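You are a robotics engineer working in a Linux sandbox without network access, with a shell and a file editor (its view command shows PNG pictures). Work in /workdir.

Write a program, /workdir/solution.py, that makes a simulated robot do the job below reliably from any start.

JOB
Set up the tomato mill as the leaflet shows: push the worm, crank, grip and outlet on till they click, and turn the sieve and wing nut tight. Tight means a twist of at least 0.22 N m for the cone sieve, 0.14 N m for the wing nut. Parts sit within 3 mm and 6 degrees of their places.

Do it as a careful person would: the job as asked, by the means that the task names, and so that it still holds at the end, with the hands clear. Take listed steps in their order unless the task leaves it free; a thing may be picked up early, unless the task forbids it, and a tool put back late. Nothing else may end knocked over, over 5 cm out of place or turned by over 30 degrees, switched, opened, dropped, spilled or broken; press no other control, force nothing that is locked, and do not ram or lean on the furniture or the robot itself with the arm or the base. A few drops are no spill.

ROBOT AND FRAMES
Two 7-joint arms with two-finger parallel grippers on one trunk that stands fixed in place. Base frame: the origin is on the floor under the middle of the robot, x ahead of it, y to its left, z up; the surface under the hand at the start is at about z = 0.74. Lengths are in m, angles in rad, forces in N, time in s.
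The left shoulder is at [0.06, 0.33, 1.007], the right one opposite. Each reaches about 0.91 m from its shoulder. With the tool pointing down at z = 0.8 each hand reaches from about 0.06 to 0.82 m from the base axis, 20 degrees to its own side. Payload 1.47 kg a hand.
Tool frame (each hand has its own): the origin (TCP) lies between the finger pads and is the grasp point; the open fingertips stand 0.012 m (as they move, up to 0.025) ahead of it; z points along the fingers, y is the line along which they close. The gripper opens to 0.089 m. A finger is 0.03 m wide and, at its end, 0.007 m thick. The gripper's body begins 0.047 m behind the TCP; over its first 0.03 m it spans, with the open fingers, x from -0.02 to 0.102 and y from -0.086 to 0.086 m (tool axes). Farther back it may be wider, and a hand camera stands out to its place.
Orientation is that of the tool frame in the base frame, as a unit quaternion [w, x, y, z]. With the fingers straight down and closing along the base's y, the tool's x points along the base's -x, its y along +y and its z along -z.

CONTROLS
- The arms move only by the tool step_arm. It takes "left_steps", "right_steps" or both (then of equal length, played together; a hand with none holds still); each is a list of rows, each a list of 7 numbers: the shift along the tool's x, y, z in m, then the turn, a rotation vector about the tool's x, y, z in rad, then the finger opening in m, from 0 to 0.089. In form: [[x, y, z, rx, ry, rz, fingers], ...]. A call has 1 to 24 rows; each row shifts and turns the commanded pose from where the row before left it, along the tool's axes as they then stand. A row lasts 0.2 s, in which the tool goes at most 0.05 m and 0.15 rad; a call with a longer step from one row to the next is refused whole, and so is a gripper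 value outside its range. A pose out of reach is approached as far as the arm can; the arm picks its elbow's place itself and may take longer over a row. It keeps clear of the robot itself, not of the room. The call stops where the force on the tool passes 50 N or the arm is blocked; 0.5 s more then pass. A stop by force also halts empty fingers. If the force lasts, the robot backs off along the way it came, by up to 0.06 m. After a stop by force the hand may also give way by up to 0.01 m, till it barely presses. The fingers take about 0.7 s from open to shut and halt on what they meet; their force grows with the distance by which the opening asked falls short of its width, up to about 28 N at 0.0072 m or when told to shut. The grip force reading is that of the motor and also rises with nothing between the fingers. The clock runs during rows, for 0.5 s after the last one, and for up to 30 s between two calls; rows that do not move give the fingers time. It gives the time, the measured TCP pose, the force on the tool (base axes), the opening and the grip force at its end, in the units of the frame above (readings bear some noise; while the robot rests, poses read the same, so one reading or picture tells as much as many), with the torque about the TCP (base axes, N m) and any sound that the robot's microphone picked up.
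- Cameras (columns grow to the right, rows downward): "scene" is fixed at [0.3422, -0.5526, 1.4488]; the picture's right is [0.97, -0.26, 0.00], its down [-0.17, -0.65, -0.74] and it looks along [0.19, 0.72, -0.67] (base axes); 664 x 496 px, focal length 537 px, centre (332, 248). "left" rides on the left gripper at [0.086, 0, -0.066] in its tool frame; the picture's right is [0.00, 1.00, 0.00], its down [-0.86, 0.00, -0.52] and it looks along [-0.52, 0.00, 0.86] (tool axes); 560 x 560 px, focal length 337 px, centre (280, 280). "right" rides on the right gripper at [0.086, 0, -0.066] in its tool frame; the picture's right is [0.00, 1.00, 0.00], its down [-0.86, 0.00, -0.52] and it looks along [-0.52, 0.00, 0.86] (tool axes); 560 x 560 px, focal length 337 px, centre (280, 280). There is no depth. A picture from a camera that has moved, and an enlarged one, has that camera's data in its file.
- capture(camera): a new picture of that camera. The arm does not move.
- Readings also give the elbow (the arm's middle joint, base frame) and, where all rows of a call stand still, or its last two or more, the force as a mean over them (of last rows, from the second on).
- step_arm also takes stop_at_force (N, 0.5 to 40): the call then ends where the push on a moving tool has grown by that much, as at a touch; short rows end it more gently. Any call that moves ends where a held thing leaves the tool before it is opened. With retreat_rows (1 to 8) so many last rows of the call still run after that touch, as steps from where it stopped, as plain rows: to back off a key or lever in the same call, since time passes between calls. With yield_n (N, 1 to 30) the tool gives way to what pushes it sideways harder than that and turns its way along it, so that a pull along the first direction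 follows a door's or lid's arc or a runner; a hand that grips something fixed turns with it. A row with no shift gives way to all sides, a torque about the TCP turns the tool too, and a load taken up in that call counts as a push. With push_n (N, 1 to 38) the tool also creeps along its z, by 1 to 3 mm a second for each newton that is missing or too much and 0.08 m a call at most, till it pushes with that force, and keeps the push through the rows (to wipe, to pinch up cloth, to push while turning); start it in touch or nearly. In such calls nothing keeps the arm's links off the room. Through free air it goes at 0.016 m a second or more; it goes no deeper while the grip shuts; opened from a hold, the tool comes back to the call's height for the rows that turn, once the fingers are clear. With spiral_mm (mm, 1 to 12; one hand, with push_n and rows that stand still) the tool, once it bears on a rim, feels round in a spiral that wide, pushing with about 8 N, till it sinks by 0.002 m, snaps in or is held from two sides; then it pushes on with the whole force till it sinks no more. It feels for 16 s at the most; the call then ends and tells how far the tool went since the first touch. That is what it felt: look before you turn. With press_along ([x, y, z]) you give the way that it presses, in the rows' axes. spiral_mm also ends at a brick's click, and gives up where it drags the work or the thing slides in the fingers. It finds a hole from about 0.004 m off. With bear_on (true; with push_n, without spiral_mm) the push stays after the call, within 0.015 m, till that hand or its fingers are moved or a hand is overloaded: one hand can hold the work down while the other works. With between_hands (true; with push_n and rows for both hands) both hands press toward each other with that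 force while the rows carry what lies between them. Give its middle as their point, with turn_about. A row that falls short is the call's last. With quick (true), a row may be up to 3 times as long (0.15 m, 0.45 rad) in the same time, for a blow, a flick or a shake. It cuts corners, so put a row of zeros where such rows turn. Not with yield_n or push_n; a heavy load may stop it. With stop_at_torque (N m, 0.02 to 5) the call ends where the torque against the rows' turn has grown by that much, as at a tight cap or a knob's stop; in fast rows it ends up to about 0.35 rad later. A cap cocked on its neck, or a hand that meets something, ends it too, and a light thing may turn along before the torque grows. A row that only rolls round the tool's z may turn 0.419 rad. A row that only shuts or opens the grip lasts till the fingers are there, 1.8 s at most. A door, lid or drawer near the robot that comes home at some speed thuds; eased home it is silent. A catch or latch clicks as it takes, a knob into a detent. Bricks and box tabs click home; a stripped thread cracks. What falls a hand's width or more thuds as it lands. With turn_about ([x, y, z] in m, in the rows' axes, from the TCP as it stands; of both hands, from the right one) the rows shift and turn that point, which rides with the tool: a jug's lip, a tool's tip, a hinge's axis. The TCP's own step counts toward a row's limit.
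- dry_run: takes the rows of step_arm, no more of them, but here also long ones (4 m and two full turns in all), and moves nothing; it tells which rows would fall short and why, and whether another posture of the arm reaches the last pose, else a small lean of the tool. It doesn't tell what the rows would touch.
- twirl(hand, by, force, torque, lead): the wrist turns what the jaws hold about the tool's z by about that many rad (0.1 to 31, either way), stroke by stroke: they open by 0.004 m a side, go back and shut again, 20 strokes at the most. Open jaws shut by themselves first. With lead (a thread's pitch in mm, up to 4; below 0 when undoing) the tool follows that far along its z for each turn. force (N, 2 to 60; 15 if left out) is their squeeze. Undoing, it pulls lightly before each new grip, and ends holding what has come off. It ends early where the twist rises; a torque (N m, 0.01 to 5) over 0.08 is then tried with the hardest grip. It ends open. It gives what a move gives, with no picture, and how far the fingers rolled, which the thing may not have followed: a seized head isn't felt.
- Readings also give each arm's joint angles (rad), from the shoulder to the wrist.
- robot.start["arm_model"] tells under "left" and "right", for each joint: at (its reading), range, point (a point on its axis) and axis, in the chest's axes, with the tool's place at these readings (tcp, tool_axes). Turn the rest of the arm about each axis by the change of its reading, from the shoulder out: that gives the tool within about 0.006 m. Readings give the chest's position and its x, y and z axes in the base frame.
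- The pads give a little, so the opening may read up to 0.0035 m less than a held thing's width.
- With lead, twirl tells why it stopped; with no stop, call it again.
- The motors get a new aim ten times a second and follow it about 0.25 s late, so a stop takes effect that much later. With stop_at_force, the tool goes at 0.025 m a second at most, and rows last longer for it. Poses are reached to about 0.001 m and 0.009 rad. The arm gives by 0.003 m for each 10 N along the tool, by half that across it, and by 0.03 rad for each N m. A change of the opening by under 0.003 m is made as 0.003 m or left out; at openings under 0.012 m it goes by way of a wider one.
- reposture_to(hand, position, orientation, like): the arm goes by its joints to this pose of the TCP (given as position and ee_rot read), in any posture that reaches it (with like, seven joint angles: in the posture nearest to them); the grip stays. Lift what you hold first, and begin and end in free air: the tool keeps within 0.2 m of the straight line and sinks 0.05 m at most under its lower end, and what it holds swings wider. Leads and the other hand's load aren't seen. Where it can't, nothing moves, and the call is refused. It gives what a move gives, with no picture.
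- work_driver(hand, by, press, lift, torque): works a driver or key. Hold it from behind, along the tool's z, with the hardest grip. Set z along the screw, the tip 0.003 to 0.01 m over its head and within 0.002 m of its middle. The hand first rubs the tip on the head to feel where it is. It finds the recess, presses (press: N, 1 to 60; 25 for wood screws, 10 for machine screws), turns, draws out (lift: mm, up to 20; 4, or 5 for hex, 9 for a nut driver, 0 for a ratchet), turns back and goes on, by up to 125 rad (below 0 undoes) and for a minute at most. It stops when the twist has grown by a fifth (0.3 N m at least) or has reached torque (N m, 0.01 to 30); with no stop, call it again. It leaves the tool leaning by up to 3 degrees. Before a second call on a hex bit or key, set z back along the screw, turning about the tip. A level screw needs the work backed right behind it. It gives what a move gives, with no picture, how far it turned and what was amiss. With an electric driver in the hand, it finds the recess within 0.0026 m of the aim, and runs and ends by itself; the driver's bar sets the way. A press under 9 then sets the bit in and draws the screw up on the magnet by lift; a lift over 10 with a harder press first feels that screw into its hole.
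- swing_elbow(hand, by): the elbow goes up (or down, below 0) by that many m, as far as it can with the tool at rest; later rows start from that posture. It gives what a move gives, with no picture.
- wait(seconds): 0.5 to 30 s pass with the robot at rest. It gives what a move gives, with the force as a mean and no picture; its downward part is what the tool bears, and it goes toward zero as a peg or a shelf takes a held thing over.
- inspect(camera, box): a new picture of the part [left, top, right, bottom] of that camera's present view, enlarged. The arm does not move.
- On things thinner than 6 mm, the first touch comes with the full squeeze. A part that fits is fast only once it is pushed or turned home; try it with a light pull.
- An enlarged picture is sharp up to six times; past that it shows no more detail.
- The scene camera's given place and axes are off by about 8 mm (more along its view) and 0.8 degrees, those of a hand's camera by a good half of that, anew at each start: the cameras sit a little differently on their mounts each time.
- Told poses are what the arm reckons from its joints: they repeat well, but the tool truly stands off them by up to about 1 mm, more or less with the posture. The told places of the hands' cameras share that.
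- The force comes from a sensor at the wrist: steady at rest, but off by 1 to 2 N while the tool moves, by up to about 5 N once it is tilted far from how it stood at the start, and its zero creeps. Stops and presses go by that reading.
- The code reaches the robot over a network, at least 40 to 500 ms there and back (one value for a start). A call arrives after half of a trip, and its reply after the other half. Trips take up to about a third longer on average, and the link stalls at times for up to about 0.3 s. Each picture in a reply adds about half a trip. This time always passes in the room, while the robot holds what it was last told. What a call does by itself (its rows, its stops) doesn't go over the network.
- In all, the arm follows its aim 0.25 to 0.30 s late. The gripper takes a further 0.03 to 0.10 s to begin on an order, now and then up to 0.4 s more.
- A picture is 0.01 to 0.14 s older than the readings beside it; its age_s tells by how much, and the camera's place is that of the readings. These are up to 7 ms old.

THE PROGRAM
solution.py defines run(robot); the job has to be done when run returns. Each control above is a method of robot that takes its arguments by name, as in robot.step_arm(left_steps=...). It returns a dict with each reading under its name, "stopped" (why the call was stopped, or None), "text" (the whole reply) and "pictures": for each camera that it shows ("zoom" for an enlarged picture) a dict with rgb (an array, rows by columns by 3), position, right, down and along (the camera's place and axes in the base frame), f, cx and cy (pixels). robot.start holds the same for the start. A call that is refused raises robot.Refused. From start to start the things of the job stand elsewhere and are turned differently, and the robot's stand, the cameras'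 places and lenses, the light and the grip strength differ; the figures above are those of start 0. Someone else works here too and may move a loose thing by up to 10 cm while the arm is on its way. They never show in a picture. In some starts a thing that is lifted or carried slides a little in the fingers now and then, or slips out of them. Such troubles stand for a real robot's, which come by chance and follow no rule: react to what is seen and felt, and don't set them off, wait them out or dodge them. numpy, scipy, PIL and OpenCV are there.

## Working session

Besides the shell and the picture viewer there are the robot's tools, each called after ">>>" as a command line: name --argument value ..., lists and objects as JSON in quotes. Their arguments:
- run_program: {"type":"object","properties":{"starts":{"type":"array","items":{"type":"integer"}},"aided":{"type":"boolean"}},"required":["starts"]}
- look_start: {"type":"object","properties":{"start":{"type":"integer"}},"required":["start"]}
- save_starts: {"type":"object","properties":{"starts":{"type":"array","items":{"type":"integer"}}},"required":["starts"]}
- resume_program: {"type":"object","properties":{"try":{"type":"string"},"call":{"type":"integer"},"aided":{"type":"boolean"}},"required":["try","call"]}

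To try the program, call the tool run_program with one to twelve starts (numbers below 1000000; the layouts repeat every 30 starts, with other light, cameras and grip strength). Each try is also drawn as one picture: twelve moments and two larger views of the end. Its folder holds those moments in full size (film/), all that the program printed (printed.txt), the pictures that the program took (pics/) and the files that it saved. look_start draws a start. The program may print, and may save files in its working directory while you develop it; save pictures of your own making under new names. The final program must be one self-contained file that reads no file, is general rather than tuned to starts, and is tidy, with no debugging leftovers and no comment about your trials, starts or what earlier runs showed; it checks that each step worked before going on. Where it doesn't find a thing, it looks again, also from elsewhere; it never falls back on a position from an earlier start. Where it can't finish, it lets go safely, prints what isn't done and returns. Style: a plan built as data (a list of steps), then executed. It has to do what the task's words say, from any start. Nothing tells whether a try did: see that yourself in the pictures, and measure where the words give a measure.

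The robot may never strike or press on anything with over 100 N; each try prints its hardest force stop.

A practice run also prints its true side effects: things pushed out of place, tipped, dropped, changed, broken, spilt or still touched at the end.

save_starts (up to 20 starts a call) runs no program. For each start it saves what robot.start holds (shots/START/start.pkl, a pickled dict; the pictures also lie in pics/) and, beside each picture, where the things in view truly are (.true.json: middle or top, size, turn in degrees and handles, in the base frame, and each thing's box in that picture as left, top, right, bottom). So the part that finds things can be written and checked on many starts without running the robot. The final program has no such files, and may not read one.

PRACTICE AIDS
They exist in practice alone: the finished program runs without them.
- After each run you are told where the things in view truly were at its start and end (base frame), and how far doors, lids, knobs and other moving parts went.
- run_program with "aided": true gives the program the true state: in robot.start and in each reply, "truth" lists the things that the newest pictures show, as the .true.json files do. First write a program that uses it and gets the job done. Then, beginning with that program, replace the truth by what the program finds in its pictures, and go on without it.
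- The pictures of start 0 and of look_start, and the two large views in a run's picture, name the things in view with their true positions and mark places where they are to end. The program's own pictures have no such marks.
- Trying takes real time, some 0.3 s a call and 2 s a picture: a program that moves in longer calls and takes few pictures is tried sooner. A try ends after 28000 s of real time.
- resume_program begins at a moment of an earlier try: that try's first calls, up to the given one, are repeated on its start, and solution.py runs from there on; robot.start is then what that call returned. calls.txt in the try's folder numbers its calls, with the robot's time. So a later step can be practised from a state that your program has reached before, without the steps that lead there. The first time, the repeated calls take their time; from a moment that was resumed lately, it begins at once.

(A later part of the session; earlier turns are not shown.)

```bash
cd /workdir && cat src/46_grasps.py src/70_carry.py
```

```text
# ---------------------------------------------------------------- grasps

@dataclass(eq=False)
class Grasp:
    tool: np.ndarray    # the tool's pose in the part's frame
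    width: float        # what the fingers read when they hold it
    opening: float      # how wide they are when they come and go
    cost: float = 0.0
    doubt: float = 0.006    # by how much the fingers may read otherwise


def pinches(width, low, high, tilts, floor=-1000, past=None, frame=np.eye(4), spare=16, cost=0.0):
    """Grasps that close along a frame's y on its z axis between low and high (mm).

    The tool leans from that axis by each of the tilts (degrees), with its camera on either side. The
    fingers stay above floor, and reach no farther than past beyond the axis.
    """
    tip = fingertip(width * MM) / MM
    pad = np.array([(x, 0, tip - z) for x in np.linspace(-14, 14, 15) for z in np.linspace(1.5, 22.5, 15)])
    corners = np.array([(x, 0, tip - z) for x in (-12, 12) for z in (4, 36)])
    grasps = []
    for tilt in np.radians(tilts):
        T = turn(Y * (np.pi + tilt))
        spots = apply(T, pad)
        rise = max((low + high) / 2 - spots[:, 2].mean(), floor + 4 - apply(T, corners)[:, 2].min())
        touching = spots[(spots[:, 2] + rise > low) & (spots[:, 2] + rise < high)]
        aside = -touching[:, 0].mean()
        if past is not None:
            aside = max(aside, 4 - past - apply(T, corners)[:, 0].min())
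        T = frame @ shift(aside * MM, 0, rise * MM) @ T
        grasps += [Grasp(T @ turn(Z * roll), width * MM, (width + spare) * MM, cost) for roll in (0, np.pi)]
    return grasps


def presses(top, gap, tilts):
    """Poses in which the corners of the fingers, gap apart, touch a part's end at the height top (mm)."""
    grasps = []
    for tilt in np.radians(tilts):
        T = turn(Y * (np.pi + tilt))
        corner = apply(T, (-0.012, 0, fingertip(gap * MM) - 0.00455))
        T = pose(Z * (top + 4) * MM - corner) @ T
        grasps += [Grasp(T @ turn(Z * roll), gap * MM, gap * MM, 0.2 * tilt) for roll in (0, np.pi)]
    return grasps


def rim(x, y, outward):
    """The frame for pinching a wall that stands at (x, y) in mm."""
    return aimed((x * MM, y * MM, 0), Z, np.cross(outward, Z))


def upended(length):
    """The frame that stands on the far end of a part of that length (mm)."""
    return aimed(length * MM * Z, -Z, X)


def endwise(length, radius):
    """Grasps that close on the two ends of a lying part."""
    return pinches(length, -radius, radius, degrees(-50, 50, 25), floor=2 - radius,
                   frame=aimed(length / 2 * MM * Z, X, Y))


def tugs(part, T):
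    """Rough grasps from all sides on a part that rests at T; it turns as the fingers shut."""
    grasps = []
    for yaw, floor in itertools.product(np.radians(degrees(0, 345)), (2, 9)):
        level = turn(Z * (yaw + np.arctan2(T[1, 2], T[0, 2])))
        low, high = bounds(apply(inverse(level) @ T, part.shape.corners))
        _, width, height = (high - low) / MM
        if width < 78 and height > floor + 6:
            grasps += pinches(round(width), floor, height, (0, 25, 45, 60, 72), floor, spare=10, cost=(width + floor) / 30,
                              frame=inverse(T) @ level @ shift(*(low + high)[:2] / 2, TABLE))
    return [replace(grasp, doubt=grasp.width) for grasp in grasps]


def degrees(first, last, step=15):
    return np.arange(first, last + 1, step)


GRASPS = {
    WORM: pinches(40, 97, 127, [90], past=12),
    BUSH: pinches(28, 0, 10, degrees(0, 50, 10), floor=1.8),
    CRANK: [grasp for side in (Y, -Y) for camera, cost in ((1, 0.0), (0, 1.5))     # the camera should see the hub
            for grasp in pinches(8, 35, 60, degrees(45, 135), past=10, frame=aimed(0.012 * Z, X, side),
                                 cost=cost)[camera::2]] + pinches(25, 0, 20, degrees(-90, 30), floor=2),
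    NUT: pinches(20, 0, 14, degrees(-50, 50, 10), floor=3),
    GRIP: pinches(25, 31, 51, (0, 15)) + pinches(25, 31, 51, (20, 30, 45, 60, 70, 75, 82, 90), past=10.3),
    SIEVE: pinches(43, 30, 55, (50, 60, 75, 90, 105), floor=30),
    OUTLET: pinches(42, 20, 38, degrees(0, 135)),
    HOPPER: pinches(6.5, 58, 76, degrees(-30, 30), floor=59, frame=rim(0, 59, Y)),
    PUSHER: pinches(28, 91, 107, degrees(0, 90)) + pinches(28, 91, 107, degrees(45, 90), past=11.5, cost=0.1),
    DISH: [grasp for frame in (rim(40, 19, X), rim(40, -19, X), rim(0, 55, Y))
           for grasp in pinches(4, 14, 36, degrees(-45, 45), floor=10, frame=frame)]
    + [grasp for side in (1, -1) for grasp in pinches(4, 14, 36, (37 * side, 60 * side), floor=15,
                                                      frame=rim(40, -17 * side, X), spare=12)],
    CUP: pinches(56, 30, 46, degrees(0, 75)) + pinches(10, 28, 46, (-20, 0, 20), frame=rim(0, 23, Y), cost=0.7),
}
# Further grasps with which to get a part out of a corner, or to set it up after a fall.
RIGHTING = {
    WORM: pinches(40, 97, 127, (70, 110, 130), past=12) + pinches(12, 25, 55, (90, 120), past=12),
    BUSH: [grasp for frame in (np.eye(4), upended(10))
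           for grasp in pinches(28, 0, 10, (40, 50), floor=1.8, past=12.3, frame=frame, spare=10)] + endwise(10, 14),
    CRANK: pinches(25, 4.5, 19.5, degrees(-45, 90, 45), floor=6, frame=shift(0.09)),
    NUT: pinches(42, 11, 23, (0, 25, 40, 50, 65, 90), floor=2, past=8.3, frame=turn(Z * np.pi / 2), spare=12)
    + pinches(42, 2, 14, (45, 65), past=8.3, frame=turn(Z * np.pi / 2) @ upended(25), spare=12),
    GRIP: pinches(25, 6, 26, degrees(30, 75), floor=2, past=10.3, frame=upended(57), spare=10) + endwise(57, 11),
    SIEVE: pinches(43, 30, 55, (30, 120)) + pinches(32, 80, 105, degrees(0, 120, 30), past=12),
    OUTLET: pinches(37, 18, 38, degrees(0, 60), floor=15, past=16, frame=upended(38)) + endwise(38, 19),
    HOPPER: pinches(34.4, 63, 76, (45, 60, 70, 80), floor=62, past=12, frame=upended(76)),
    PUSHER: pinches(28, 91, 107, (105, 120, 135), past=11.5) + pinches(38, 22, 40, degrees(30, 150, 30), past=15),
    DISH: [],
    CUP: pinches(53, 22, 46, degrees(0, 75), floor=20, frame=upended(46)) + endwise(46, 26),
}
SHIFTING = {part: GRASPS[part] + [replace(grasp, cost=1.0) for grasp in RIGHTING[part]] for part in PARTS}
# For parts that are on the mill: grasps to lead them on, poses to press them home, grasps to turn them.
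LEADING = {**GRASPS, WORM: pinches(38.5, 155, 185, [90], past=12),
           CRANK: pinches(25, 0, 20, (*degrees(-90, -30), 30), floor=2)}
PRESSING = {WORM: presses(233, 0, (35, 50, 65)), CRANK: presses(20, 11, (35, 45, 55, 70)),
            GRIP: presses(57, 0, (75, 85)), OUTLET: presses(38, 31, (50, 65, 80))}
TURNING = {NUT: pinches(20, 6, 24, degrees(45, 60, 5), floor=2, spare=36),
           SIEVE: pinches(59.4, 0, 12, (60, 75, 90), floor=0, past=14, spare=12)}


def spins(part, count=24):
    """The moves about its own axis that leave a part as it was."""
    count = part.sides or count
    return np.array([turn(Z * 2 * np.pi * k / count) for k in range(count)])


# ---------------------------------------------------------------- laying out ways

HOVER = 0.06    # the hand comes to a part, and leaves it, straight over this distance
LIFT = 0.04
AHEAD = 0.012   # a part is lined up this far before it meets its place
PLAY = 0.045    # the angle by which a part may swivel as the fingers take it
SAG = 0.007     # a part that sags in the fingers may touch the counter this much too soon


def backed(*distances):
    """Moves of the tool against its z. A move is a pair: one in the room, then one in the tool's frame."""
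    return [(np.eye(4), shift(z=-distance)) for distance in distances]


def drawn(direction, *distances):
    return [(pose(direction * distance), np.eye(4)) for distance in distances]


def screwed(T, *angles):
    """Moves round the z axis of a pose, the way that tightens a thread."""
    return [(T @ turn(-Z * angle) @ inverse(T), np.eye(4)) for angle in angles]


TAKING = backed(HOVER, HOVER / 2, 0) + drawn(Z, LIFT / 2, LIFT)
PULLING = backed(HOVER, HOVER / 2, 0, HOVER)
NOTHING = np.zeros((0, 4))


def staged(tools, moves):
    return np.stack([outer @ tools @ inner for outer, inner in moves], -3)


@dataclass
class Berths:
    """Poses any one of which will do for a part, what each costs, and how far the part is led to it."""
    poses: np.ndarray
    costs: np.ndarray = 0.0
    run_up: np.ndarray = None


@dataclass
class Way:
    """Tool poses for one hand to go through, for a part at place, with the posture in which to begin."""
    cost: float = np.inf
    hand: str = None
    grasp: Grasp = None
    place: np.ndarray = None
    tools: np.ndarray = None
    posture: np.ndarray = None
    each: np.ndarray = np.inf   # what the way would cost with each of the berths that were on offer


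def total(ways):
    return sum(way.cost for way in ways)


def wake(part, place, run_up):
    """The balls through which a part passes on its way to a place; the crank swings when it is let go."""
    poses = [pose(run_up * share) @ place for share in (0, 0.5, 1)]
    if part is CRANK and abs(run_up[2]) < MM:
        poses += [aimed(place[:3, 3] - 0.005 * Y, place[:3, 2], (np.sin(angle), 0, -np.cos(angle)))
                  for angle in np.radians(degrees(-80, 80, 10))]
    return swept(np.array(poses), load_balls(part))


class Planner(Lookout):
    """Lays out ways for the hands, without moving them."""

    def rooms(self, hand, without):
        """The rooms that count for a way: firm things, things that could be pushed, and all of them."""
        firm = [(shape, T) for shape, T in self.things(*without, *self.loose()) if shape is not LEAFLET]
        light = [(shape, T) for shape, T in self.things(*without, *self.mounted) if shape not in (MILL, WORM_REST)]
        return self.room(firm), self.room(light), self.room(firm + light, other(hand), self.home(other(hand)))

    def lying(self, part):
        """The berths that stand for the part as it lies now."""
        T = self.poses[part]
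        if part is NUT and part not in self.mounted and abs(T[2, 2]) < 0.5:     # level fingers, however its wings lean
            T = T @ turn(Z * np.arctan2(-T[2, 0], T[2, 1]))
        return Berths(T @ spins(part))

    def way(self, hand, rooms, grasp, berths, moves, play=0.0):
        """The handiest way to lead a grasp through the moves, with its part in one of the berths."""
        (firm, light, whole), balls = rooms, hand_balls(grasp.opening).copy()
        balls[:, 3] += play * np.maximum(np.hypot(balls[:, 0], balls[:, 2] - 0.012) - 0.02, 0)
        tools = staged(berths.poses @ grasp.tool, moves)
        dislike = grasp.cost / 2 + 0.15 * self.blamed.count((hand, grasp))
        costs = np.where(tools[:, :, 2, 2].max(1) < 0.25, berths.costs + dislike, np.inf)
        free = np.isfinite(costs)
        costs[free] += 0.5 * crowding(firm.around(tools[free], balls).min(1) - 0.0005, 0.012)
        free = np.isfinite(costs)
        costs[free] += 2 * crowding(light.around(tools[free], balls, counter=False).min(1) - 0.003, 0.02)
        free = np.flatnonzero(np.isfinite(costs))
        reach, q = follow(self.rig.arms[hand], whole, tools[free], self.rig.joints(hand))
        if not np.isfinite(reach).any():
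            return Way()
        costs[free] += reach
        best = np.argmin(costs)
        return Way(costs[best], hand, grasp, berths.poses[best], tools[best], q[np.argmin(costs[free])], costs)

    def best_way(self, grasps, berths, moves, without):
        rooms = {hand: self.rooms(hand, without) for hand in HANDS}
        return min((self.way(hand, rooms[hand], grasp, berths, moves) for hand in HANDS for grasp in grasps),
                   key=lambda way: way.cost)

    def unblocked(self, part, berths, without):
        """The berths, with a cost added where loose parts stand in the part's own path."""
        room = self.room([(each.shape, self.poses[each]) for each in self.loose(*without)])
        paths = np.array([wake(part, place, berths.run_up) for place in berths.poses])
        clearance = room.clearance(paths[..., :3], paths[0, :, 3], counter=False)
        return Berths(berths.poses, berths.costs + 2 * crowding(clearance - 0.003, 0.015), berths.run_up)

    def placing(self, hand, rooms, grasp, berths, play=0.0):
        moves = drawn(berths.run_up, 1, 0.5) + backed(0, HOVER / 2, HOVER)
        return self.way(hand, rooms, grasp, berths, moves, play)

    def handling(self, part, sources, berths, without=(), grasps=None, taking=TAKING):
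        """The two handiest ways by which to take the part from one of the sources and put it in a berth."""
        best, each, without = (Way(), Way()), np.inf, (part, *without)
        berths = self.unblocked(part, berths, without)
        for hand in sorted(HANDS, reverse=bool(sources.poses[0, 1, 3] + berths.poses[0, 1, 3] < 0.1)):
            rooms = self.rooms(hand, without)
            for grasp in GRASPS[part] if grasps is None else grasps:
                put = self.placing(hand, rooms, grasp, berths, PLAY)
                if put.cost < total(best):
                    take = self.way(hand, rooms, grasp, sources, taking)
                    best, each = min(best, (take, put), key=total), np.minimum(each, take.each + put.cost)
        best[0].each = each
        return best

    def boxed_in(self, part):
        """The loose parts that would be hard to take up once this part is on the mill."""
        def effort(each):
            return self.best_way(SHIFTING[each], self.lying(each), TAKING, self.loose()).cost

        mounted = part.shape, self.mill @ part.seat
        now = {each: effort(each) for each in self.loose(part)
               if self.room([mounted]).apart_from_things(load_balls(each, self.poses[each])) < 0.11}
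        self.fixtures.append(mounted)
        harder = [each for each in now if effort(each) > max(0.9, now[each] + 0.4)]
        self.fixtures.pop()
        return sorted(harder, key=lambda each: self.poses[each][0, 3])

    def bulk_of(self, ways):
        """The balls through which hand and arm pass on the ways."""
        return np.concatenate([balls for way in ways for arm in [self.rig.arms[way.hand]] for balls in
                               (swept(way.tools, hand_balls(way.grasp.opening)), np.c_[arm.bulk(way.posture)[0], arm.radii])])

    def free_spots(self, part, up, keep_clear=NOTHING):
        """Berths on the counter with room round them, away from the mill and from the given balls."""
        rest = resting(part, up)
        body = apply(rest, part.shape.corners)
        offsets = np.array(list(itertools.product(np.arange(-0.25, 0.11, 0.02), np.arange(-0.18, 0.41, 0.02))))
        spots = offsets + self.mill[:2, 3]
        taken = np.concatenate([apply(T, shape.skin[::len(shape.skin) // 400 + 1]) for shape, T in self.things(part)])
        radius = np.linalg.norm(body[:, :2], axis=1).max()
        space = cKDTree(taken[:, :2]).query(spots)[0] - radius
        inside = np.minimum(offsets - WORKTOP[0], WORKTOP[1] - offsets).min(1) - radius
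        low = keep_clear[keep_clear[:, 2] - keep_clear[:, 3] < body[:, 2].max() + 0.03]
        spared = (cdist(spots, low[:, :2]) - low[:, 3]).min(1, initial=1.0) - radius
        from_work = np.hypot(offsets[:, 0], offsets[:, 1] - np.clip(offsets[:, 1], -0.2, 0.22))
        costs = (2 * crowding(space - 0.012, 0.09) + crowding(inside - 0.015, 0.07) + 2 * crowding(spared - 0.01, 0.04)
                 + 4 * np.maximum(0.2 - from_work, 0) + 0.5 * np.linalg.norm(spots - (0.45, 0.1), axis=1))
        chosen = []
        for number in np.argsort(costs):
            if len(chosen) < 6 and all(np.linalg.norm(spots[number] - spots[k]) > 0.07 for k in chosen):
                chosen.append(number)
        poses = [shift(*spots[k]) @ turn(Z * yaw) @ rest for k in chosen for yaw in np.radians(degrees(0, 330, 30))]
        return Berths(np.array(poses), np.repeat(costs[chosen], 12), 2 * AHEAD * Z)


# ---------------------------------------------------------------- picking and carrying

class Carrier(Planner):
    """Picks parts up, carries them and leads them to their places."""

    def holder(self, part):
        return next((hand for hand, (load, _) in self.held.items() if load is part), None)

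    def make_room(self, part, lay_out, also=lambda ways: NOTHING):
        """The ways that lay_out gives, after loose parts that cramp them have been set aside."""
        ways, ease, movable = lay_out(()), 1 if len(self.blamed) < 2 else 0.3, self.loose(part)
        while movable and total(ways) > 1.3 * ease * len(ways):
            ideal = lay_out(movable)
            if not total(ideal) + 1.5 * ease < total(ways):
                break
            balls = np.concatenate([self.bulk_of(ideal), also(ideal)])
            distance, nearest = min(((self.room([(each.shape, self.poses[each])]).apart_from_things(balls), each)
                                     for each in movable), key=first)
            if distance > 0.025:
                break
            movable.remove(nearest)
            if self.clear_away(nearest, balls):
                ways = lay_out(())
        return ways

    def set_aside(self, part, choices, worth=np.inf, rough=False):
        """Moves a loose part to the handiest of several sets of spots, if that is worth it; tells whether it was."""
        T = self.poses[part]
        sources, how = (Berths(T[None]), (tugs(part, T), PULLING)) if rough else (self.lying(part), (SHIFTING[part],))
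        options = [(self.handling(part, sources, spots, (), *how), spots) for spots in choices]
        (take, put), spots = min(options, key=lambda option: total(option[0]))
        if not total((take, put)) < worth:
            return False
        self.pick(part, take)
        self.put_down(take.hand, spots)
        return True

    def clear_away(self, part, keep_clear=NOTHING):
        """Moves a loose part to a free spot as it rests, if need be by a rough grasp; tells whether it could."""
        up = max(part.ups, key=lambda up: (self.lying(part).poses[:, 2, :3] @ unit(up)).max())
        return (self.set_aside(part, [self.free_spots(part, up, keep_clear)])
                or self.set_aside(part, [self.free_spots(part, self.poses[part][2, :3], keep_clear)], rough=True))

    def stopovers(self, part, berths):
        """For each way that the part can rest: free spots, at the cost of going on from there to the berths."""
        choices = []
        for up in part.ups:
            spots = self.free_spots(part, up)
            take, _ = self.make_room(part, lambda without: self.handling(part, spots, berths, without))
            if choices and not np.isfinite(take.cost):
                take, _ = self.handling(part, spots, choices[-1], (), SHIFTING[part])
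            looks = spots.poses[:, :3, 0 if part.sides else 2:].reshape(len(spots.poses), -1)
            onward = np.where(cdist(looks, looks) < 1e-4, take.each, np.inf).min(1)
            choices.append(Berths(spots.poses, onward + 0.3 * len(choices), spots.run_up))
        return choices

    def fetch(self, part, berths):
        """Takes the part up so that it can go to one of the berths, by way of free spots if need be."""
        for each in self.boxed_in(part) if part.travel else ():
            self.clear_away(each, wake(part, berths.poses[0], berths.run_up))
        for moved in range(5):
            take, put = self.make_room(part, lambda without: self.handling(part, self.lying(part), berths, without),
                                       lambda ways: wake(part, ways[1].place, berths.run_up))
            if total((take, put)) > 4 and self.set_aside(part, self.stopovers(part, berths), total((take, put))):
                continue
            if np.isfinite(total((take, put))):
                self.pick(part, take)
                return take.hand
            if moved or not self.clear_away(part):
                break
        raise Setback(f"no hand can bring the {part.name} to its place")

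    def begin(self, way):
        """Takes a hand to the first pose of a way, with the other one out of it."""
        rig, hand, opening, empty = self.rig, way.hand, way.grasp.opening, way.hand not in self.held
        self.park(other(hand))
        if empty:
            self.latest = hand, way.grasp
        if empty and rig.gap(hand) > opening + 0.003:
            rig.grip(hand, opening)
        self.travel(hand, way.posture, make_way=False)
        if empty and rig.gap(hand) < opening - 0.002:
            rig.grip(hand, opening)

    def reach_in(self, hand, tool):
        """Leads the open fingers straight to a pose; if they don't get there, they come back."""
        rig, outside = self.rig, tool @ shift(z=-HOVER)
        rig.glide(hand, tool @ shift(z=-0.8 * HOVER))
        if not rig.glide(hand, tool, stop_at_force=5)["stopped"]:
            rig.arrive(hand, tool, stop_at_force=4)
        if apart(rig.tool(hand), tool)[0] > 0.003:
            rig.glide(hand, outside)
            raise Setback(f"the {hand} fingers did not get where they should close")

    def seize(self, part, way, T):
        """Closes a hand on the part, which has been seen at T."""
        rig, hand = self.rig, way.hand
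        hold = inverse(self.poses[part]) @ way.place @ way.grasp.tool
        self.poses[part] = T
        self.reach_in(hand, T @ hold)
        rig.grip(hand, 0)
        if not 0.3 * way.grasp.width < rig.gap(hand) or abs(rig.gap(hand) - way.grasp.width) > way.grasp.doubt:
            rig.grip(hand, way.grasp.opening)
            rig.glide(hand, T @ hold @ shift(z=-HOVER))
            raise Setback(f"the fingers did not close on the {part.name}")
        del self.poses[part]
        self.held[hand] = part, inverse(hold)

    def pick(self, part, way):
        rig, hand, was = self.rig, way.hand, self.poses[part]
        self.begin(way)
        score, T = self.close_look(hand, part, was)
        if score < SURE - 0.1:
            self.search(part, was)
        if score < SURE - 0.1 or self.glance(hand) or self.glance(other(hand)):
            raise Setback("a part has been moved")
        self.spun[part] = inverse(self.poses[part]) @ way.place
        self.seize(part, way, T)
        self.taken_from[part] = self.load(hand)
        away = way.tools[-1] @ inverse(way.tools[2])
        if rig.glide(hand, away @ rig.tool(hand), pace=0.005, stop_at_force=8)["stopped"]:
            rig.give_way(hand)
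        self.look_at_load(hand)

    def still_held(self, hand):
        """Makes sure that the load has not left the fingers."""
        if self.rig.gap(hand) < 1.2 * MM:
            raise Setback(f"the {self.held[hand][0].name} left the fingers")

    def look_at_load(self, hand):
        """Measures how the part sits in the fingers; gives the share of its edges that bear that out."""
        rig, (part, T) = self.rig, self.held[hand]
        view = rig.picture(hand, apply(rig.tool(hand) @ T, part.shape.middle), part.shape.radius + 0.008)
        view = view or rig.picture(hand)
        self.still_held(hand)
        to_camera, pads = inverse(view.eye.mount), shift(z=fingertip(view.gap) - 0.012)

        def slipped(x):
            return pads @ twist(x) @ inverse(pads) @ T

        sight = Sight(view, part.shape, lambda x: to_camera @ slipped(x), view.cover(self.things()))
        down = unit(-rig.tool(hand)[2, :3] * (1, 0, 1))
        unturned, _ = fit([sight], (0.002, 0.0005, 0.002, 0.002, 0.002, 0.002), (2, 1.2))
        # Each guess: where to begin, how far the part may slide and swivel, the reaches, and a handicap.
        guesses = [(unturned, 0.002, 0.05, (0.8, 0.6, 0.6), 0.0), (np.zeros(6), 0.001, 0.05, (2, 1.2, 0.8, 0.6), 0.01)]
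        guesses += [((*down * slip, 0, 0, 0), 0.006, 0.04, (3, 2, 1, 0.6), 0.06) for slip in (0.004, 0.008)]
        guesses += [((x, 0, z, 0, angle, 0), 0.006, 0.2, (5, 3, 2, 1, 0.6), 0.06)
                    for x, z, angle in itertools.product((0, -0.005, 0.005), (0, 0.005), (0, -0.2, 0.2))]
        best = -1.0, 0.0, unturned
        for start, slide, swivel, reaches, handicap in guesses:
            if swivel > 0.1 and best[0] > 0.58:
                break
            x, support = fit([sight], (slide, 0.0005, slide, 0.02, swivel, 0.02), reaches, start)
            best = max(best, (support - handicap - 0.3 * abs(x[4]), support, x), key=first)
        self.held[hand] = part, slipped(best[2])
        return best[1]

    def load(self, hand):
        """The pose of the part that a hand holds."""
        return self.rig.tool(hand) @ self.held[hand][1]

    def line_up(self, hand, berths):
        """Carries the load to the run-up to one of the berths; gives that berth, or None if none can be reached."""
        rig = self.rig
        for allowed in (0.006, 0.006, 0.009, 0.012):
            part, T = self.held[hand]
            grasp = Grasp(inverse(T), rig.gap(hand), min(rig.gap(hand) + 0.012, OPEN))
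            way = self.placing(hand, self.rooms(hand, ()), grasp, self.unblocked(part, berths, ()))
            if not np.isfinite(way.cost):
                break
            self.begin(way)
            self.look_at_load(hand)
            distance, angle = apart(inverse(T), inverse(self.held[hand][1]))
            if distance + 0.1 * angle < allowed:
                rig.arrive(hand, pose(berths.run_up - unit(berths.run_up) * AHEAD / 2) @ way.place
                           @ inverse(self.held[hand][1]))
                return way.place
        return None

    def slide(self, hand, place, direction, slack, feel=True, bear=True):
        """Leads the load along a direction till it bears at most slack short of a place; tells if it got there."""
        rig = self.rig

        def left():
            return (place[:3, 3] - self.load(hand)[:3, 3]) @ direction

        def astray():
            return np.linalg.norm(np.cross(place[:3, 3] - self.load(hand)[:3, 3], direction)) > 0.0042

        for _ in range(5):
            rig.glide(hand, pose(direction * (left() + 0.001)) @ rig.tool(hand), pace=0.002, stop_at_force=4)
            self.still_held(hand)
            stuck_at = left()
            if bear or left() > slack:
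                rig.push(hand, direction, *((5, 8) if feel else (2.5, 5)), yield_n=2 if feel else 6)
            if feel and left() > max(slack, stuck_at - 0.003):
                rig.push(hand, direction, 6, 2, spiral_mm=3)
            self.still_held(hand)
            if left() <= slack or astray():
                break
        if not bear and left() < 0:
            rig.glide(hand, pose(direction * left()) @ rig.tool(hand), pace=0.002, yield_n=2)
        return -0.006 < left() <= slack and not astray()

    def let_go(self, hand, spare=0.012):
        """Opens the fingers and draws the hand straight back."""
        rig, part = self.rig, self.held[hand][0]
        self.poses[part] = self.load(hand)
        del self.held[hand]
        rig.grip(hand, rig.gap(hand) + spare)
        rig.glide(hand, rig.tool(hand) @ shift(z=-HOVER), pace=0.005, stop_at_force=15)

    def resting_berths(self, hand, spots):
        """The spots, with the load rolled so that the fingers lie level."""
        part = self.held[hand][0]
        rolls = spins(part, 2) @ inverse(self.spun[part])
        return Berths(np.concatenate(spots.poses[:, None] @ rolls), np.repeat(spots.costs, len(rolls)), spots.run_up)

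    def put_down(self, hand, *choices):
        """Sets the load down in one of the given spots, else where it was taken from, else anywhere free."""
        part = self.held[hand][0]
        anywhere = (self.resting_berths(hand, self.free_spots(part, up)) for up in part.ups)
        back = Berths(self.taken_from[part][None], 0.0, LIFT * Z)
        for berths in itertools.chain([self.resting_berths(hand, spots) for spots in choices], [back], anywhere):
            place = self.line_up(hand, berths)
            if place is not None:
                break
        else:
            raise Setback(f"there is no spot on which to set the {part.name}")
        if not self.slide(hand, place, -Z, SAG, feel=False):
            self.rig.glide(hand, shift(z=LIFT) @ self.rig.tool(hand))
            raise Setback(f"the {part.name} did not come down on the counter")
        self.let_go(hand)
        score, T = self.close_look(hand, part, place)
        self.poses[part] = T
        if score < SURE - 0.1:
            self.search(part, place)
```

```bash
cd /workdir && cat src/80_fit.py src/85_plan.py src/90_run.py src/60_look.py
```

```text
# ---------------------------------------------------------------- fitting parts

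STROKE = np.radians(60)     # how far the hand turns a threaded part at a time
HARDEST_PUSH = 32
TIGHT_ENOUGH = 1.4          # times the twist that is asked


def roll_of(T):
    return np.arctan2(T[1, 0], T[0, 0])


class Fitter(Carrier):
    """Puts parts on the mill, makes them fast and checks them."""

    def seat_of(self, part):
        if part is GRIP:
            return self.poses[CRANK] @ inverse(CRANK.seat) @ GRIP.seat
        return self.mill @ part.seat

    def berths(self, part):
        """Where the grasp that carries the part may leave it."""
        seat, short = self.seat_of(part), 0.056 if part is WORM else part.proud
        turns, costs = spins(part), 0.0
        if part in (CRANK, NUT):
            angles = np.radians(degrees(-90, 90) if part is CRANK else np.r_[degrees(45, 70, 5), degrees(225, 250, 5)])
            turns, costs = np.array([turn(Z * angle) for angle in angles]), 0.2 * np.abs(angles) * (part is CRANK)
        return Berths(seat @ shift(z=short) @ turns, costs, seat[:3, 2] * (part.travel + AHEAD - short))

    def put_on(self, part):
        """Fetches the part and leads it on to the mill, or to its place on the counter."""
        if part in self.mounted:
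            return
        rig, berths = self.rig, self.berths(part)
        hand = self.holder(part) or self.fetch(part, berths)
        for _ in range(2):
            place = self.line_up(hand, berths)
            if place is None:
                break
            outside, outward, rig.clicked = rig.tool(hand), place[:3, 2], False
            if self.slide(hand, place, -outward, 0.002 if part.travel else SAG, part.travel > 0, part is not WORM):
                self.mounted.append(part)
                return
            depth = (outside - rig.tool(hand))[:3, 3] @ outward
            rig.glide(hand, pose(outward * (depth + AHEAD)) @ rig.tool(hand), pace=0.004, yield_n=3)
        self.put_down(hand)
        raise Setback(f"the {part.name} would not go on as it sat in the fingers")

    def release(self, part):
        """Lets go of a part that is on the mill, and sees where it has come to rest."""
        hand = self.holder(part)
        if hand:
            self.let_go(hand)
            if part is CRANK:
                self.rig.call("wait", seconds=5)
        self.see_on_mill(part)

    def match(self, view, part, guess):
        """How well a picture shows a mounted part near a guess, or farther off its seat, and its pose."""
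        spread = np.r_[np.full(3, 0.0015), 0.02 + 0.15 * np.abs(guess[:3, 2]) * (part.sides > 0 or part is WORM)]
        rolls = {NUT: np.arange(12) * np.pi / 12, CRANK: np.arange(-3, 4) * 0.06, WORM: np.arange(8) * np.pi / 4}.get(part, [0])
        best = 0.0, guess
        for out in np.arange(0, part.travel * (part is not WORM) + MM, 0.005):
            if out > 0.008 and best[0] > PLAIN:
                break
            for roll in rolls:
                T, support = settle([view], part.shape, guess @ shift(z=out) @ turn(Z * roll),
                                    spread if part.travel else freedom(part, guess), (3, 2, 1, 0.6),
                                    self.things(part), 900 if part is WORM else 300)
                score = support + 0.1 * (part is WORM) - min(15 * apart(T, guess)[0], 0.06)
                best = max(best, (score, T), key=first)
        return best

    def well_placed(self, hand, part, T):
        """Whether a hand's camera happens to stand where it can measure a part at T."""
        camera = (self.rig.tool(hand) @ CAMERA)[:3, 3]
        if not part.travel:
            return camera[2] > TABLE + 0.14 and self.in_sight(hand, part, T) > 0.5
        return part is not CRANK and abs(unit(apply(T, part.shape.middle) - camera) @ T[:3, 2]) < 0.85

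    def see_on_mill(self, part, from_elsewhere=False):
        """Measures a part that should be on the mill, from several places if need be."""
        rig, seat = self.rig, self.seat_of(part)
        last = inverse(seat) @ self.poses[part]
        height, roll = max(last[2, 3], 0) * (part.travel > 0), 0 if part is CRANK else roll_of(last)
        guess = seat @ shift(z=0 if from_elsewhere else height) @ turn(Z * roll)
        middle, best = apply(guess, part.shape.middle), (0.0, guess)
        hand = min(HANDS, key=lambda hand: np.linalg.norm(rig.tool(hand)[:3, 3] - middle))
        sides = [(230, 255), (180, 205)] if part is CRANK else [(150, 180, 210), (120, 240)]
        if from_elsewhere:
            sides.reverse()
        elif self.well_placed(hand, part, guess):
            sides.insert(0, ())
        for azimuths in sides:
            if azimuths:
                self.look_from(hand, viewpoints(middle, 0.22, azimuths, (30, 45) if part.travel else (45, 55)))
            if self.in_sight(hand, part, guess) > 0.2:
                view = rig.picture(hand, middle, part.shape.radius + 0.015) or rig.picture(hand)
                best = max(best, self.match(view, part, guess), key=first)
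            if best[0] > PLAIN:
                break
        self.poses[part] = best[1]
        if best[0] < PLAIN - 0.13:
            self.mounted.remove(part)
            del self.poses[part]
            raise Setback(f"the {part.name} is not where it was put")

    def misturn(self, part):
        """How far a part is turned about its axis from how it should be, where that matters."""
        roll = roll_of(inverse(self.seat_of(part)) @ self.poses[part])
        return np.angle(np.exp(1j * roll * part.sides)) / part.sides if part in (CRANK, DISH) else 0.0

    def misfit(self, part):
        """How far a part is from its seat: sideways, along its axis, and by what angle."""
        off = inverse(self.seat_of(part)) @ self.poses[part]
        x, y, z = apply(off, Z * part.shape.middle) - Z * part.shape.middle
        return np.hypot(x, y), z, max(abs(self.misturn(part)), angle_of(off[:3, 2], Z))

    def lead_on(self, part):
        """Takes a new hold of a part that is on the mill, and leads it to its seat."""
        self.release(part)
        rig, T, seat = self.rig, self.poses[part], self.seat_of(part) @ shift(z=part.proud)
        off = inverse(seat) @ T
        place = seat @ turn(Z * (roll_of(off) - self.misturn(part)))
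        moves = backed(HOVER, 0) + drawn(-seat[:3, 2], off[2, 3])
        way, = self.make_room(part, lambda without: [self.best_way(LEADING[part], self.lying(part), moves, (part, *without))])
        if not np.isfinite(way.cost):
            raise Setback(f"no hand can get at the {part.name}")
        self.begin(way)
        self.seize(part, way, T)
        if part is not CRANK:   # the camera sees only its hub, which tells nothing of how it is turned
            self.look_at_load(way.hand)
        rig.glide(way.hand, place @ shift(z=off[2, 3]) @ inverse(self.held[way.hand][1]),
                  pace=0.002, spin=0.02, stop_at_force=12)
        if part.travel and not self.slide(way.hand, place, -seat[:3, 2], 0.005 if part is WORM else 0.002):
            raise Setback(f"the {part.name} would not go on")

    def true_up(self, part):
        """Lets go of the part, and sets it right till it is turned as it should be and stands where it should."""
        self.release(part)
        for _ in range(3):
            sideways, along, _ = self.misfit(part)
            near = along < 2 * MM + 3 * part.proud if part.travel else sideways < 1.1 * MM
            if self.rig.clicked or near and abs(self.misturn(part)) < np.radians(1.2):
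                break
            self.lead_on(part)
            self.release(part)

    def push_till_click(self, hand, direction):
        """Pushes harder by degrees till a click is heard or the hand slides on, then eases off."""
        rig, start = self.rig, self.rig.tool(hand)[:3, 3]
        for force in range(8, HARDEST_PUSH + 1, 4):
            if rig.clicked or (rig.tool(hand)[:3, 3] - start) @ direction > 0.009:
                break
            rig.push(hand, direction, force, 7, yield_n=2)
        rig.push(hand, direction, 1, 10, yield_n=2)

    def click(self, part):
        """Pushes the part home with the hand that holds it, or else with the fingertips on its end."""
        rig, hand, outward = self.rig, self.holder(part), self.seat_of(part)[:3, 2]
        if hand:
            self.push_till_click(hand, -outward)
            self.let_go(hand)
        if not rig.clicked:
            self.see_on_mill(part)
            around = Berths(self.poses[part] @ spins(BUSH))
            way, = self.make_room(part, lambda without: [
                self.best_way(PRESSING[part], around, drawn(outward, 0.025, 0), (part, WORM, *without))])
            if not np.isfinite(way.cost):
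                raise Setback(f"no hand can press on the {part.name}")
            self.begin(way)
            rig.arrive(way.hand, pose(outward * 0.018) @ way.tools[1])
            rig.glide(way.hand, pose(-outward * (self.misfit(part)[1] + 0.005)) @ way.tools[1], pace=0.002, stop_at_force=5)
            self.push_till_click(way.hand, -outward)
            rig.glide(way.hand, pose(outward * 0.028) @ rig.tool(way.hand), pace=0.007)
        if not rig.clicked:
            raise Setback(f"the {part.name} did not click")
        self.poses[part] = self.poses[part] @ shift(z=-self.misfit(part)[1])

    def turning_way(self, part, T, without):
        """The handiest way for a stroke on a threaded part at T.

        The fingers can't grip across the nut's wings, so after a stroke one of them flicks the near wing on.
        """
        rolls = np.radians(degrees(0, 355, 5))
        starts = Berths(np.array([T @ turn(Z * roll) for roll in rolls]), 2 * np.sin(rolls) ** 2 * (part is NUT))
        ways = []
        for grasp in TURNING[part]:
            moves = backed(HOVER) + screwed(T, *np.linspace(0, STROKE, 5))
            if part is NUT:
                moves += [(moves[-1][0], shift(0, -aside * grasp.tool[1, 1], -0.0185)) for aside in (0, 0.045, 0)]
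            ways.append(self.best_way([grasp], starts, moves, (part, WORM, *without)))
        return min(ways, key=lambda way: way.cost)

    def tighten(self, part):
        """Turns the part down its thread, stroke by stroke, till it bears well over the twist that is asked."""
        self.release(part)
        if self.misfit(part)[1] > part.proud + 0.003:
            self.lead_on(part)
            self.release(part)
        rig, seat, flick = self.rig, self.seat_of(part), part is NUT
        T = seat @ shift(z=part.proud / 2) @ turn(Z * roll_of(inverse(seat) @ self.poses[part]))
        forth = screwed(T, *np.linspace(0, STROKE, 5))
        way, = self.make_room(part, lambda without: [self.turning_way(part, T, without)])
        if not np.isfinite(way.cost):
            raise Setback(f"no hand can turn the {part.name}")
        hand, arc = way.hand, way.tools[1:6]
        self.begin(way)
        self.reach_in(hand, arc[0])
        due = int(part.turns * 2 * np.pi / (np.pi if flick else STROKE))
        held_fast = 0
        for stroke in range(2 * due + 6):
            rig.grip(hand, 0)
            ahead = staged(rig.tool(hand), forth[1:])
            stopped = rig.glide(hand, *ahead, spin=0.09 if stroke < due - 1 else 0.022,
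                                stop_at_torque=2 * part.twist + 0.08, **rig.bearing(hand, -T[:3, 2], 3))["stopped"]
            borne, turned = rig.twisting(hand, T), apart(rig.tool(hand), arc[0])[1]
            across_wings = rig.gap(hand) > way.grasp.width + 0.012
            rig.grip(hand, way.grasp.opening)
            tight = borne - rig.twisting(hand, T) > TIGHT_ENOUGH * part.twist or "torque" in str(stopped)
            if flick and not tight and not across_wings and turned > 0.9 * STROKE:
                rig.glide(hand, way.tools[6])
                rig.glide(hand, way.tools[7], pace=0.005, stop_at_force=12)
                rig.glide(hand, way.tools[8], arc[-1])
            rig.glide(hand, *arc[int(min(turned / STROKE, 0.99) * 4)::-1], spin=0.14)
            held_fast = held_fast + 1 if tight else 0
            if held_fast == 2:
                break
        rig.glide(hand, way.tools[0])
        self.poses[part] = seat
        if held_fast < 2:
            raise Setback(f"the {part.name} did not come tight")

    def in_place(self, part):
        sideways, along, angle = self.misfit(part)
        return np.hypot(sideways, along) < (2.5 if part.travel else 2) * MM and angle < np.radians(5)

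    def check(self, part):
        """Lets go of the part and makes sure that it sits in its place."""
        self.release(part)
        if not self.in_place(part):
            self.see_on_mill(part, from_elsewhere=True)
        if not self.in_place(part):
            sideways, along, angle = self.misfit(part)
            self.rig.clicked &= bool(along < 2 * MM)
            raise Setback(f"the {part.name} is {np.hypot(sideways, along) / MM:.1f} mm and "
                          f"{np.degrees(angle):.0f} degrees off its place")
        seat = self.seat_of(part)
        self.poses[part] = seat @ turn(Z * roll_of(inverse(seat) @ self.poses[part]))
        self.blamed.clear()

    def take_stock(self, part):
        """After a setback: makes sure where everything is, and that no hand holds another part than this one."""
        self.blamed.append(self.latest)
        for hand, (load, _) in list(self.held.items()):
            if self.rig.gap(hand) < 1.2 * MM or self.look_at_load(hand) < 0.25:
                self.let_go(hand)
                self.find_again(load)
            elif load is not part:
                self.put_down(hand)
        for each in PARTS:
            if each not in self.poses and not self.holder(each):
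                self.search(each, self.taken_from.get(each, self.mill))
        if part is GRIP and not self.held:
            self.see_on_mill(CRANK, from_elsewhere=len(self.blamed) % 2 == 0)

    def withdraw(self):
        """Lets go of everything, on the mill or on the counter, and takes both hands clear."""
        for hand in sorted(HANDS, key=lambda hand: self.rig.tool(hand)[2, 3]):
            if hand in self.held:
                part = self.held[hand][0]
                if part in self.mounted or self.rig.gap(hand) < 1.2 * MM:
                    self.let_go(hand)
                else:
                    self.put_down(hand)
            self.park(hand)

    def find_again(self, part):
        if part in self.mounted:
            self.see_on_mill(part)
        else:
            self.search(part, self.poses[part])


# ---------------------------------------------------------------- the plan

TRIES = 7


@dataclass
class Step:
    words: str
    actions: tuple      # methods of the Fitter; each raises a Setback if it did not work
    part: Part = None


PLAN = [
    Step("find the mill and its parts", ("find_mill", "survey")),
    Step("push the worm in till it clicks", ("put_on", "lead_on", "click", "check"), WORM),
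    Step("slide the bush on the shaft", ("put_on", "true_up", "check"), BUSH),
    Step("push the crank on till it clicks", ("put_on", "true_up", "click", "check"), CRANK),
    Step("turn the wing nut tight", ("put_on", "tighten", "check"), NUT),
    Step("push the grip on till it clicks", ("put_on", "click", "check"), GRIP),
    Step("turn the sieve tight", ("put_on", "tighten", "check"), SIEVE),
    Step("push the outlet on till it clicks", ("put_on", "click", "check"), OUTLET),
    Step("set the hopper in the throat", ("put_on", "true_up", "check"), HOPPER),
    Step("stand the pusher in the hopper", ("put_on", "true_up", "check"), PUSHER),
    Step("set the cup under the outlet", ("put_on", "true_up", "check"), CUP),
    Step("set the dish under the sieve", ("put_on", "true_up", "check"), DISH),
    Step("see that the cup is still in its place", ("put_on", "true_up", "check"), CUP),
]
LAST = Step("take the hands clear", ("withdraw",))


def carry_out(fitter, step):
    """Goes through a step's actions, and takes them up again after a setback; tells whether it is done."""
    done, arguments = 0, [step.part] if step.part else []
    for attempt in range(TRIES):
        try:
            if attempt and step.part:
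                fitter.take_stock(step.part)
                done *= step.part in fitter.mounted and done < len(step.actions) - 1
            for action in step.actions[done:]:
                getattr(fitter, action)(*arguments)
                done += 1
            return True
        except (Setback, ArithmeticError, LookupError, ValueError) as setback:
            print(f"{step.words}: {setback}")
    return False


def run(robot):
    fitter = Fitter(Rig(robot))
    undone = list(itertools.dropwhile(lambda step: carry_out(fitter, step), PLAN))
    if fitter.mill is not None and not carry_out(fitter, LAST):
        undone.append(LAST)
    print("Not done: " + "; ".join(step.words for step in undone) if undone else "The tomato mill is set up.")
# ---------------------------------------------------------------- looking

SURE = 0.42     # the score from which a close picture counts as showing a part
PLAIN = 0.52    # the score from which one picture of a part is enough


class Lookout(Bench):
    """Finds the mill and the parts with the hand cameras."""

    def survey(self):
        """Measures the mill from close by, which also sets the cameras right, and finds all the parts."""
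        rig, close = self.rig, []
        for hand, azimuths in (("right", (255, 185)), ("left", (105, 175))):
            for azimuth in azimuths:
                cameras = viewpoints(self.mill[:3, 3], 0.26, (azimuth - 10, azimuth + 10), (45, 55))
                rolled = cameras[:, :3, 0] @ rig.tool(hand)[:3, 1]
                self.look_from(hand, cameras, np.abs(rolled))
                close += [rig.picture(hand), rig.picture(hand, self.mill[:3, 3], 0.075)]
        views = [self.overview(hand, -0.09, y) for hand, y in zip(HANDS, (0.27, -0.08))]
        self.mill = calibrate(list(rig.eyes.values()), close + views, self.mill, (4, 2, 1, 0.7))
        self.fixtures[0] = MILL, self.mill
        hunches = {}
        for part in PARTS:
            score, T = self.spot(part, views + close[::4] * bool(part.shape.radius < 0.05), HANDS, usual=True)
            (self.poses if score > SURE else hunches)[part] = T
        for part, hunch in hunches.items():
            self.search(part, hunch)
        worm = self.poses[WORM]
        self.fixtures.append((WORM_REST, aimed((*apply(worm, 0.1055 * Z)[:2], TABLE), Z, worm[:3, 2])))
        self.floor = TABLE

    def find_mill(self):
        """Finds the mill and its leaflet. If the pictures don't show the mill, the hands turn for others."""
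        rig = self.rig
        for _ in range(4):
            views = [rig.picture(hand) for hand in HANDS]
            fits = [settle(views, MILL, guess, (0.01, 0.01, 0.001, 1e-4, 1e-4, 0.01), (12, 8, 6, 4, 3, 2), play=0.005)
                    for view in views
                    for guess in sweep([Chart(view, ())], MILL, [shift(z=TABLE + AXIS_HEIGHT)],
                                       ((0.35, -0.4), (0.9, 0.6)), count=2)]
            mill, support = max(fits, key=lambda entry: entry[1], default=(None, 0))
            if support > 0.32:
                break
            for hand in HANDS:
                rig.glide(hand, rig.tool(hand) @ turn(0.5 * Z * np.sign(rig.joints(hand)[6])))
        else:
            raise Setback("the mill is nowhere to be seen")
        self.mill = calibrate(list(rig.eyes.values()), views, mill, (14, 10, 7, 5, 3, 2, 1))
        self.fixtures = [(MILL, self.mill)]
        guesses = sweep([Chart(view, self.fixtures) for view in views], LEAFLET,
                        [shift(z=TABLE) @ turn(Z * yaw) for yaw in np.arange(-0.15, 0.16, 0.015)],
                        self.mill[:2, 3] + ((0.07, -0.1), (0.24, 0.25)), count=6)
        fits = [settle(views, LEAFLET, guess, (0.01, 0.01, 0.001, 1e-4, 0.01, 0.05), (10, 6, 4, 2), self.fixtures)
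                for guess in guesses]
        self.fixtures += [(LEAFLET, T) for T, _ in sorted(fits, key=lambda entry: -entry[1])[:1]]

    def overview(self, hand, x, y):
        """A picture of the counter from high above a place, given in the mill's frame."""
        self.look_from(hand, viewpoints(apply(self.mill, (x, y, -AXIS_HEIGHT)), 0.42, (180,), (70, 80, 90)),
                       np.repeat((0.4, 0.1, 0), 12))
        return self.rig.picture(hand)

    def close_look(self, hand, part, guess, *rivals):
        """Fits a resting part in an enlarged picture; gives its score and pose. A rival has to fit clearly better."""
        view = self.rig.picture(hand, apply(guess, part.shape.middle), part.shape.radius + 0.015)
        best = 0.0, guess
        for start in (guess, *rivals) if view else ():
            score, T = examine([view], part, start, self.things(part), (4, 2.5, 1.5, 1, 0.7))
            best = (score, T) if score > best[0] + 0.04 else best
        return best

    def spot(self, part, views, hands, usual, fallen=False):
        """Seeks the part in pictures, and has the hands look closely where it seems to be; gives a score and a pose."""
        best = 0.0, self.mill
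        for score, guess in candidates(views, part, self.things(part), self.mill[:2, 3] + WORKTOP, usual):
            for hand in sorted(hands, key=lambda hand: apart(self.rig.tool(hand), guess)[0]):
                if score > 0.2 and best[0] < PLAIN:
                    best = max(best, self.close_look(hand, part, guess, *end_for_end(part, guess) * fallen), key=first)
        return best

    def search(self, part, near):
        """Looks for a part from several places, first near the given pose."""
        self.poses.pop(part, None)
        start = np.clip((inverse(self.mill) @ near)[:2, 3], (-0.2, -0.15), (0.04, 0.33))
        places = [start, (-0.15, -0.08), (-0.15, 0.25), (0.06, -0.1), (0.06, 0.2), (-0.2, 0.08), (0.0, 0.35)]
        best = 0.0, near
        for x, y in sorted(places, key=lambda place: np.linalg.norm(place - start)):
            hand = "left" if self.mill[1, 3] + y > 0.1 else "right"
            with contextlib.suppress(Setback):
                view = self.overview(hand, x, y)
                for usual in (True, False):
                    if best[0] < PLAIN + 0.1:
                        best = max(best, self.spot(part, [view], [hand], usual, fallen=True), key=first)
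            if best[0] > PLAIN:
                break
        if best[0] < SURE:
            raise Setback(f"the {part.name} is nowhere to be seen")
        self.poses[part] = best[1]

    def in_sight(self, hand, part, T):
        """The share of a part at T that a hand's camera has in plain view."""
        rig, eye = self.rig, self.rig.eyes[hand]
        camera = rig.tool(hand) @ eye.mount
        gripper = [(shape(rig.gap(hand)), rig.tool(hand)) for shape in (fingers, knuckles)]
        loads = [(load.shape, rig.tool(holder) @ inside) for holder, (load, inside) in self.held.items()]
        cover = np.concatenate([shape.front(inverse(camera) @ at) for shape, at in gripper + loads + self.things(part)])
        dots = apply(inverse(camera) @ T, part.shape.dots)
        framed = np.abs(dots[:, :2]).max(1) * eye.f < dots[:, 2] * (eye.size / 2 - 10)
        balls = np.concatenate([np.c_[arm.bulk(rig.joints(name))[0], arm.radii][(arm.link < 6) | (name != hand)]
                                for name, arm in rig.arms.items()]
                               + [swept(rig.tool(other(hand))[None], hand_balls(rig.gap(other(hand))))])
        centres = apply(inverse(camera), balls[:, :3])
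        along = np.clip(dots @ centres.T / (dots ** 2).sum(1, keepdims=True), 0, 1)
        behind_arm = (np.linalg.norm(along[..., None] * dots[:, None] - centres, axis=2) < balls[:, 3] + 0.012).any(1)
        return np.mean(framed & ~behind_arm & ~hidden(dots, cover))

    def glance(self, hand):
        """Checks the loose parts that a hand's camera sees, and seeks any that are gone; tells if one has moved."""
        shown = [part for part in self.loose() if self.in_sight(hand, part, self.poses[part]) > 0.7]
        view, moved, gone = self.rig.picture(hand) if shown else None, False, {}
        for part in shown:
            was = self.poses[part]
            T, support = settle([view], part.shape, was, freedom(part, was), (3, 2), self.things(part), 150)
            if support > 0.45 and apart(T, was)[0] < 0.007:
                continue
            score, T = self.close_look(hand, part, was)
            if score < SURE - 0.1:
                gone[part] = self.poses.pop(part)
            elif apart(T, was)[0] > 0.012:
                self.poses[part], moved = T, True
        for part, place in gone.items():
            self.search(part, place)
        return moved or bool(gone)
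```

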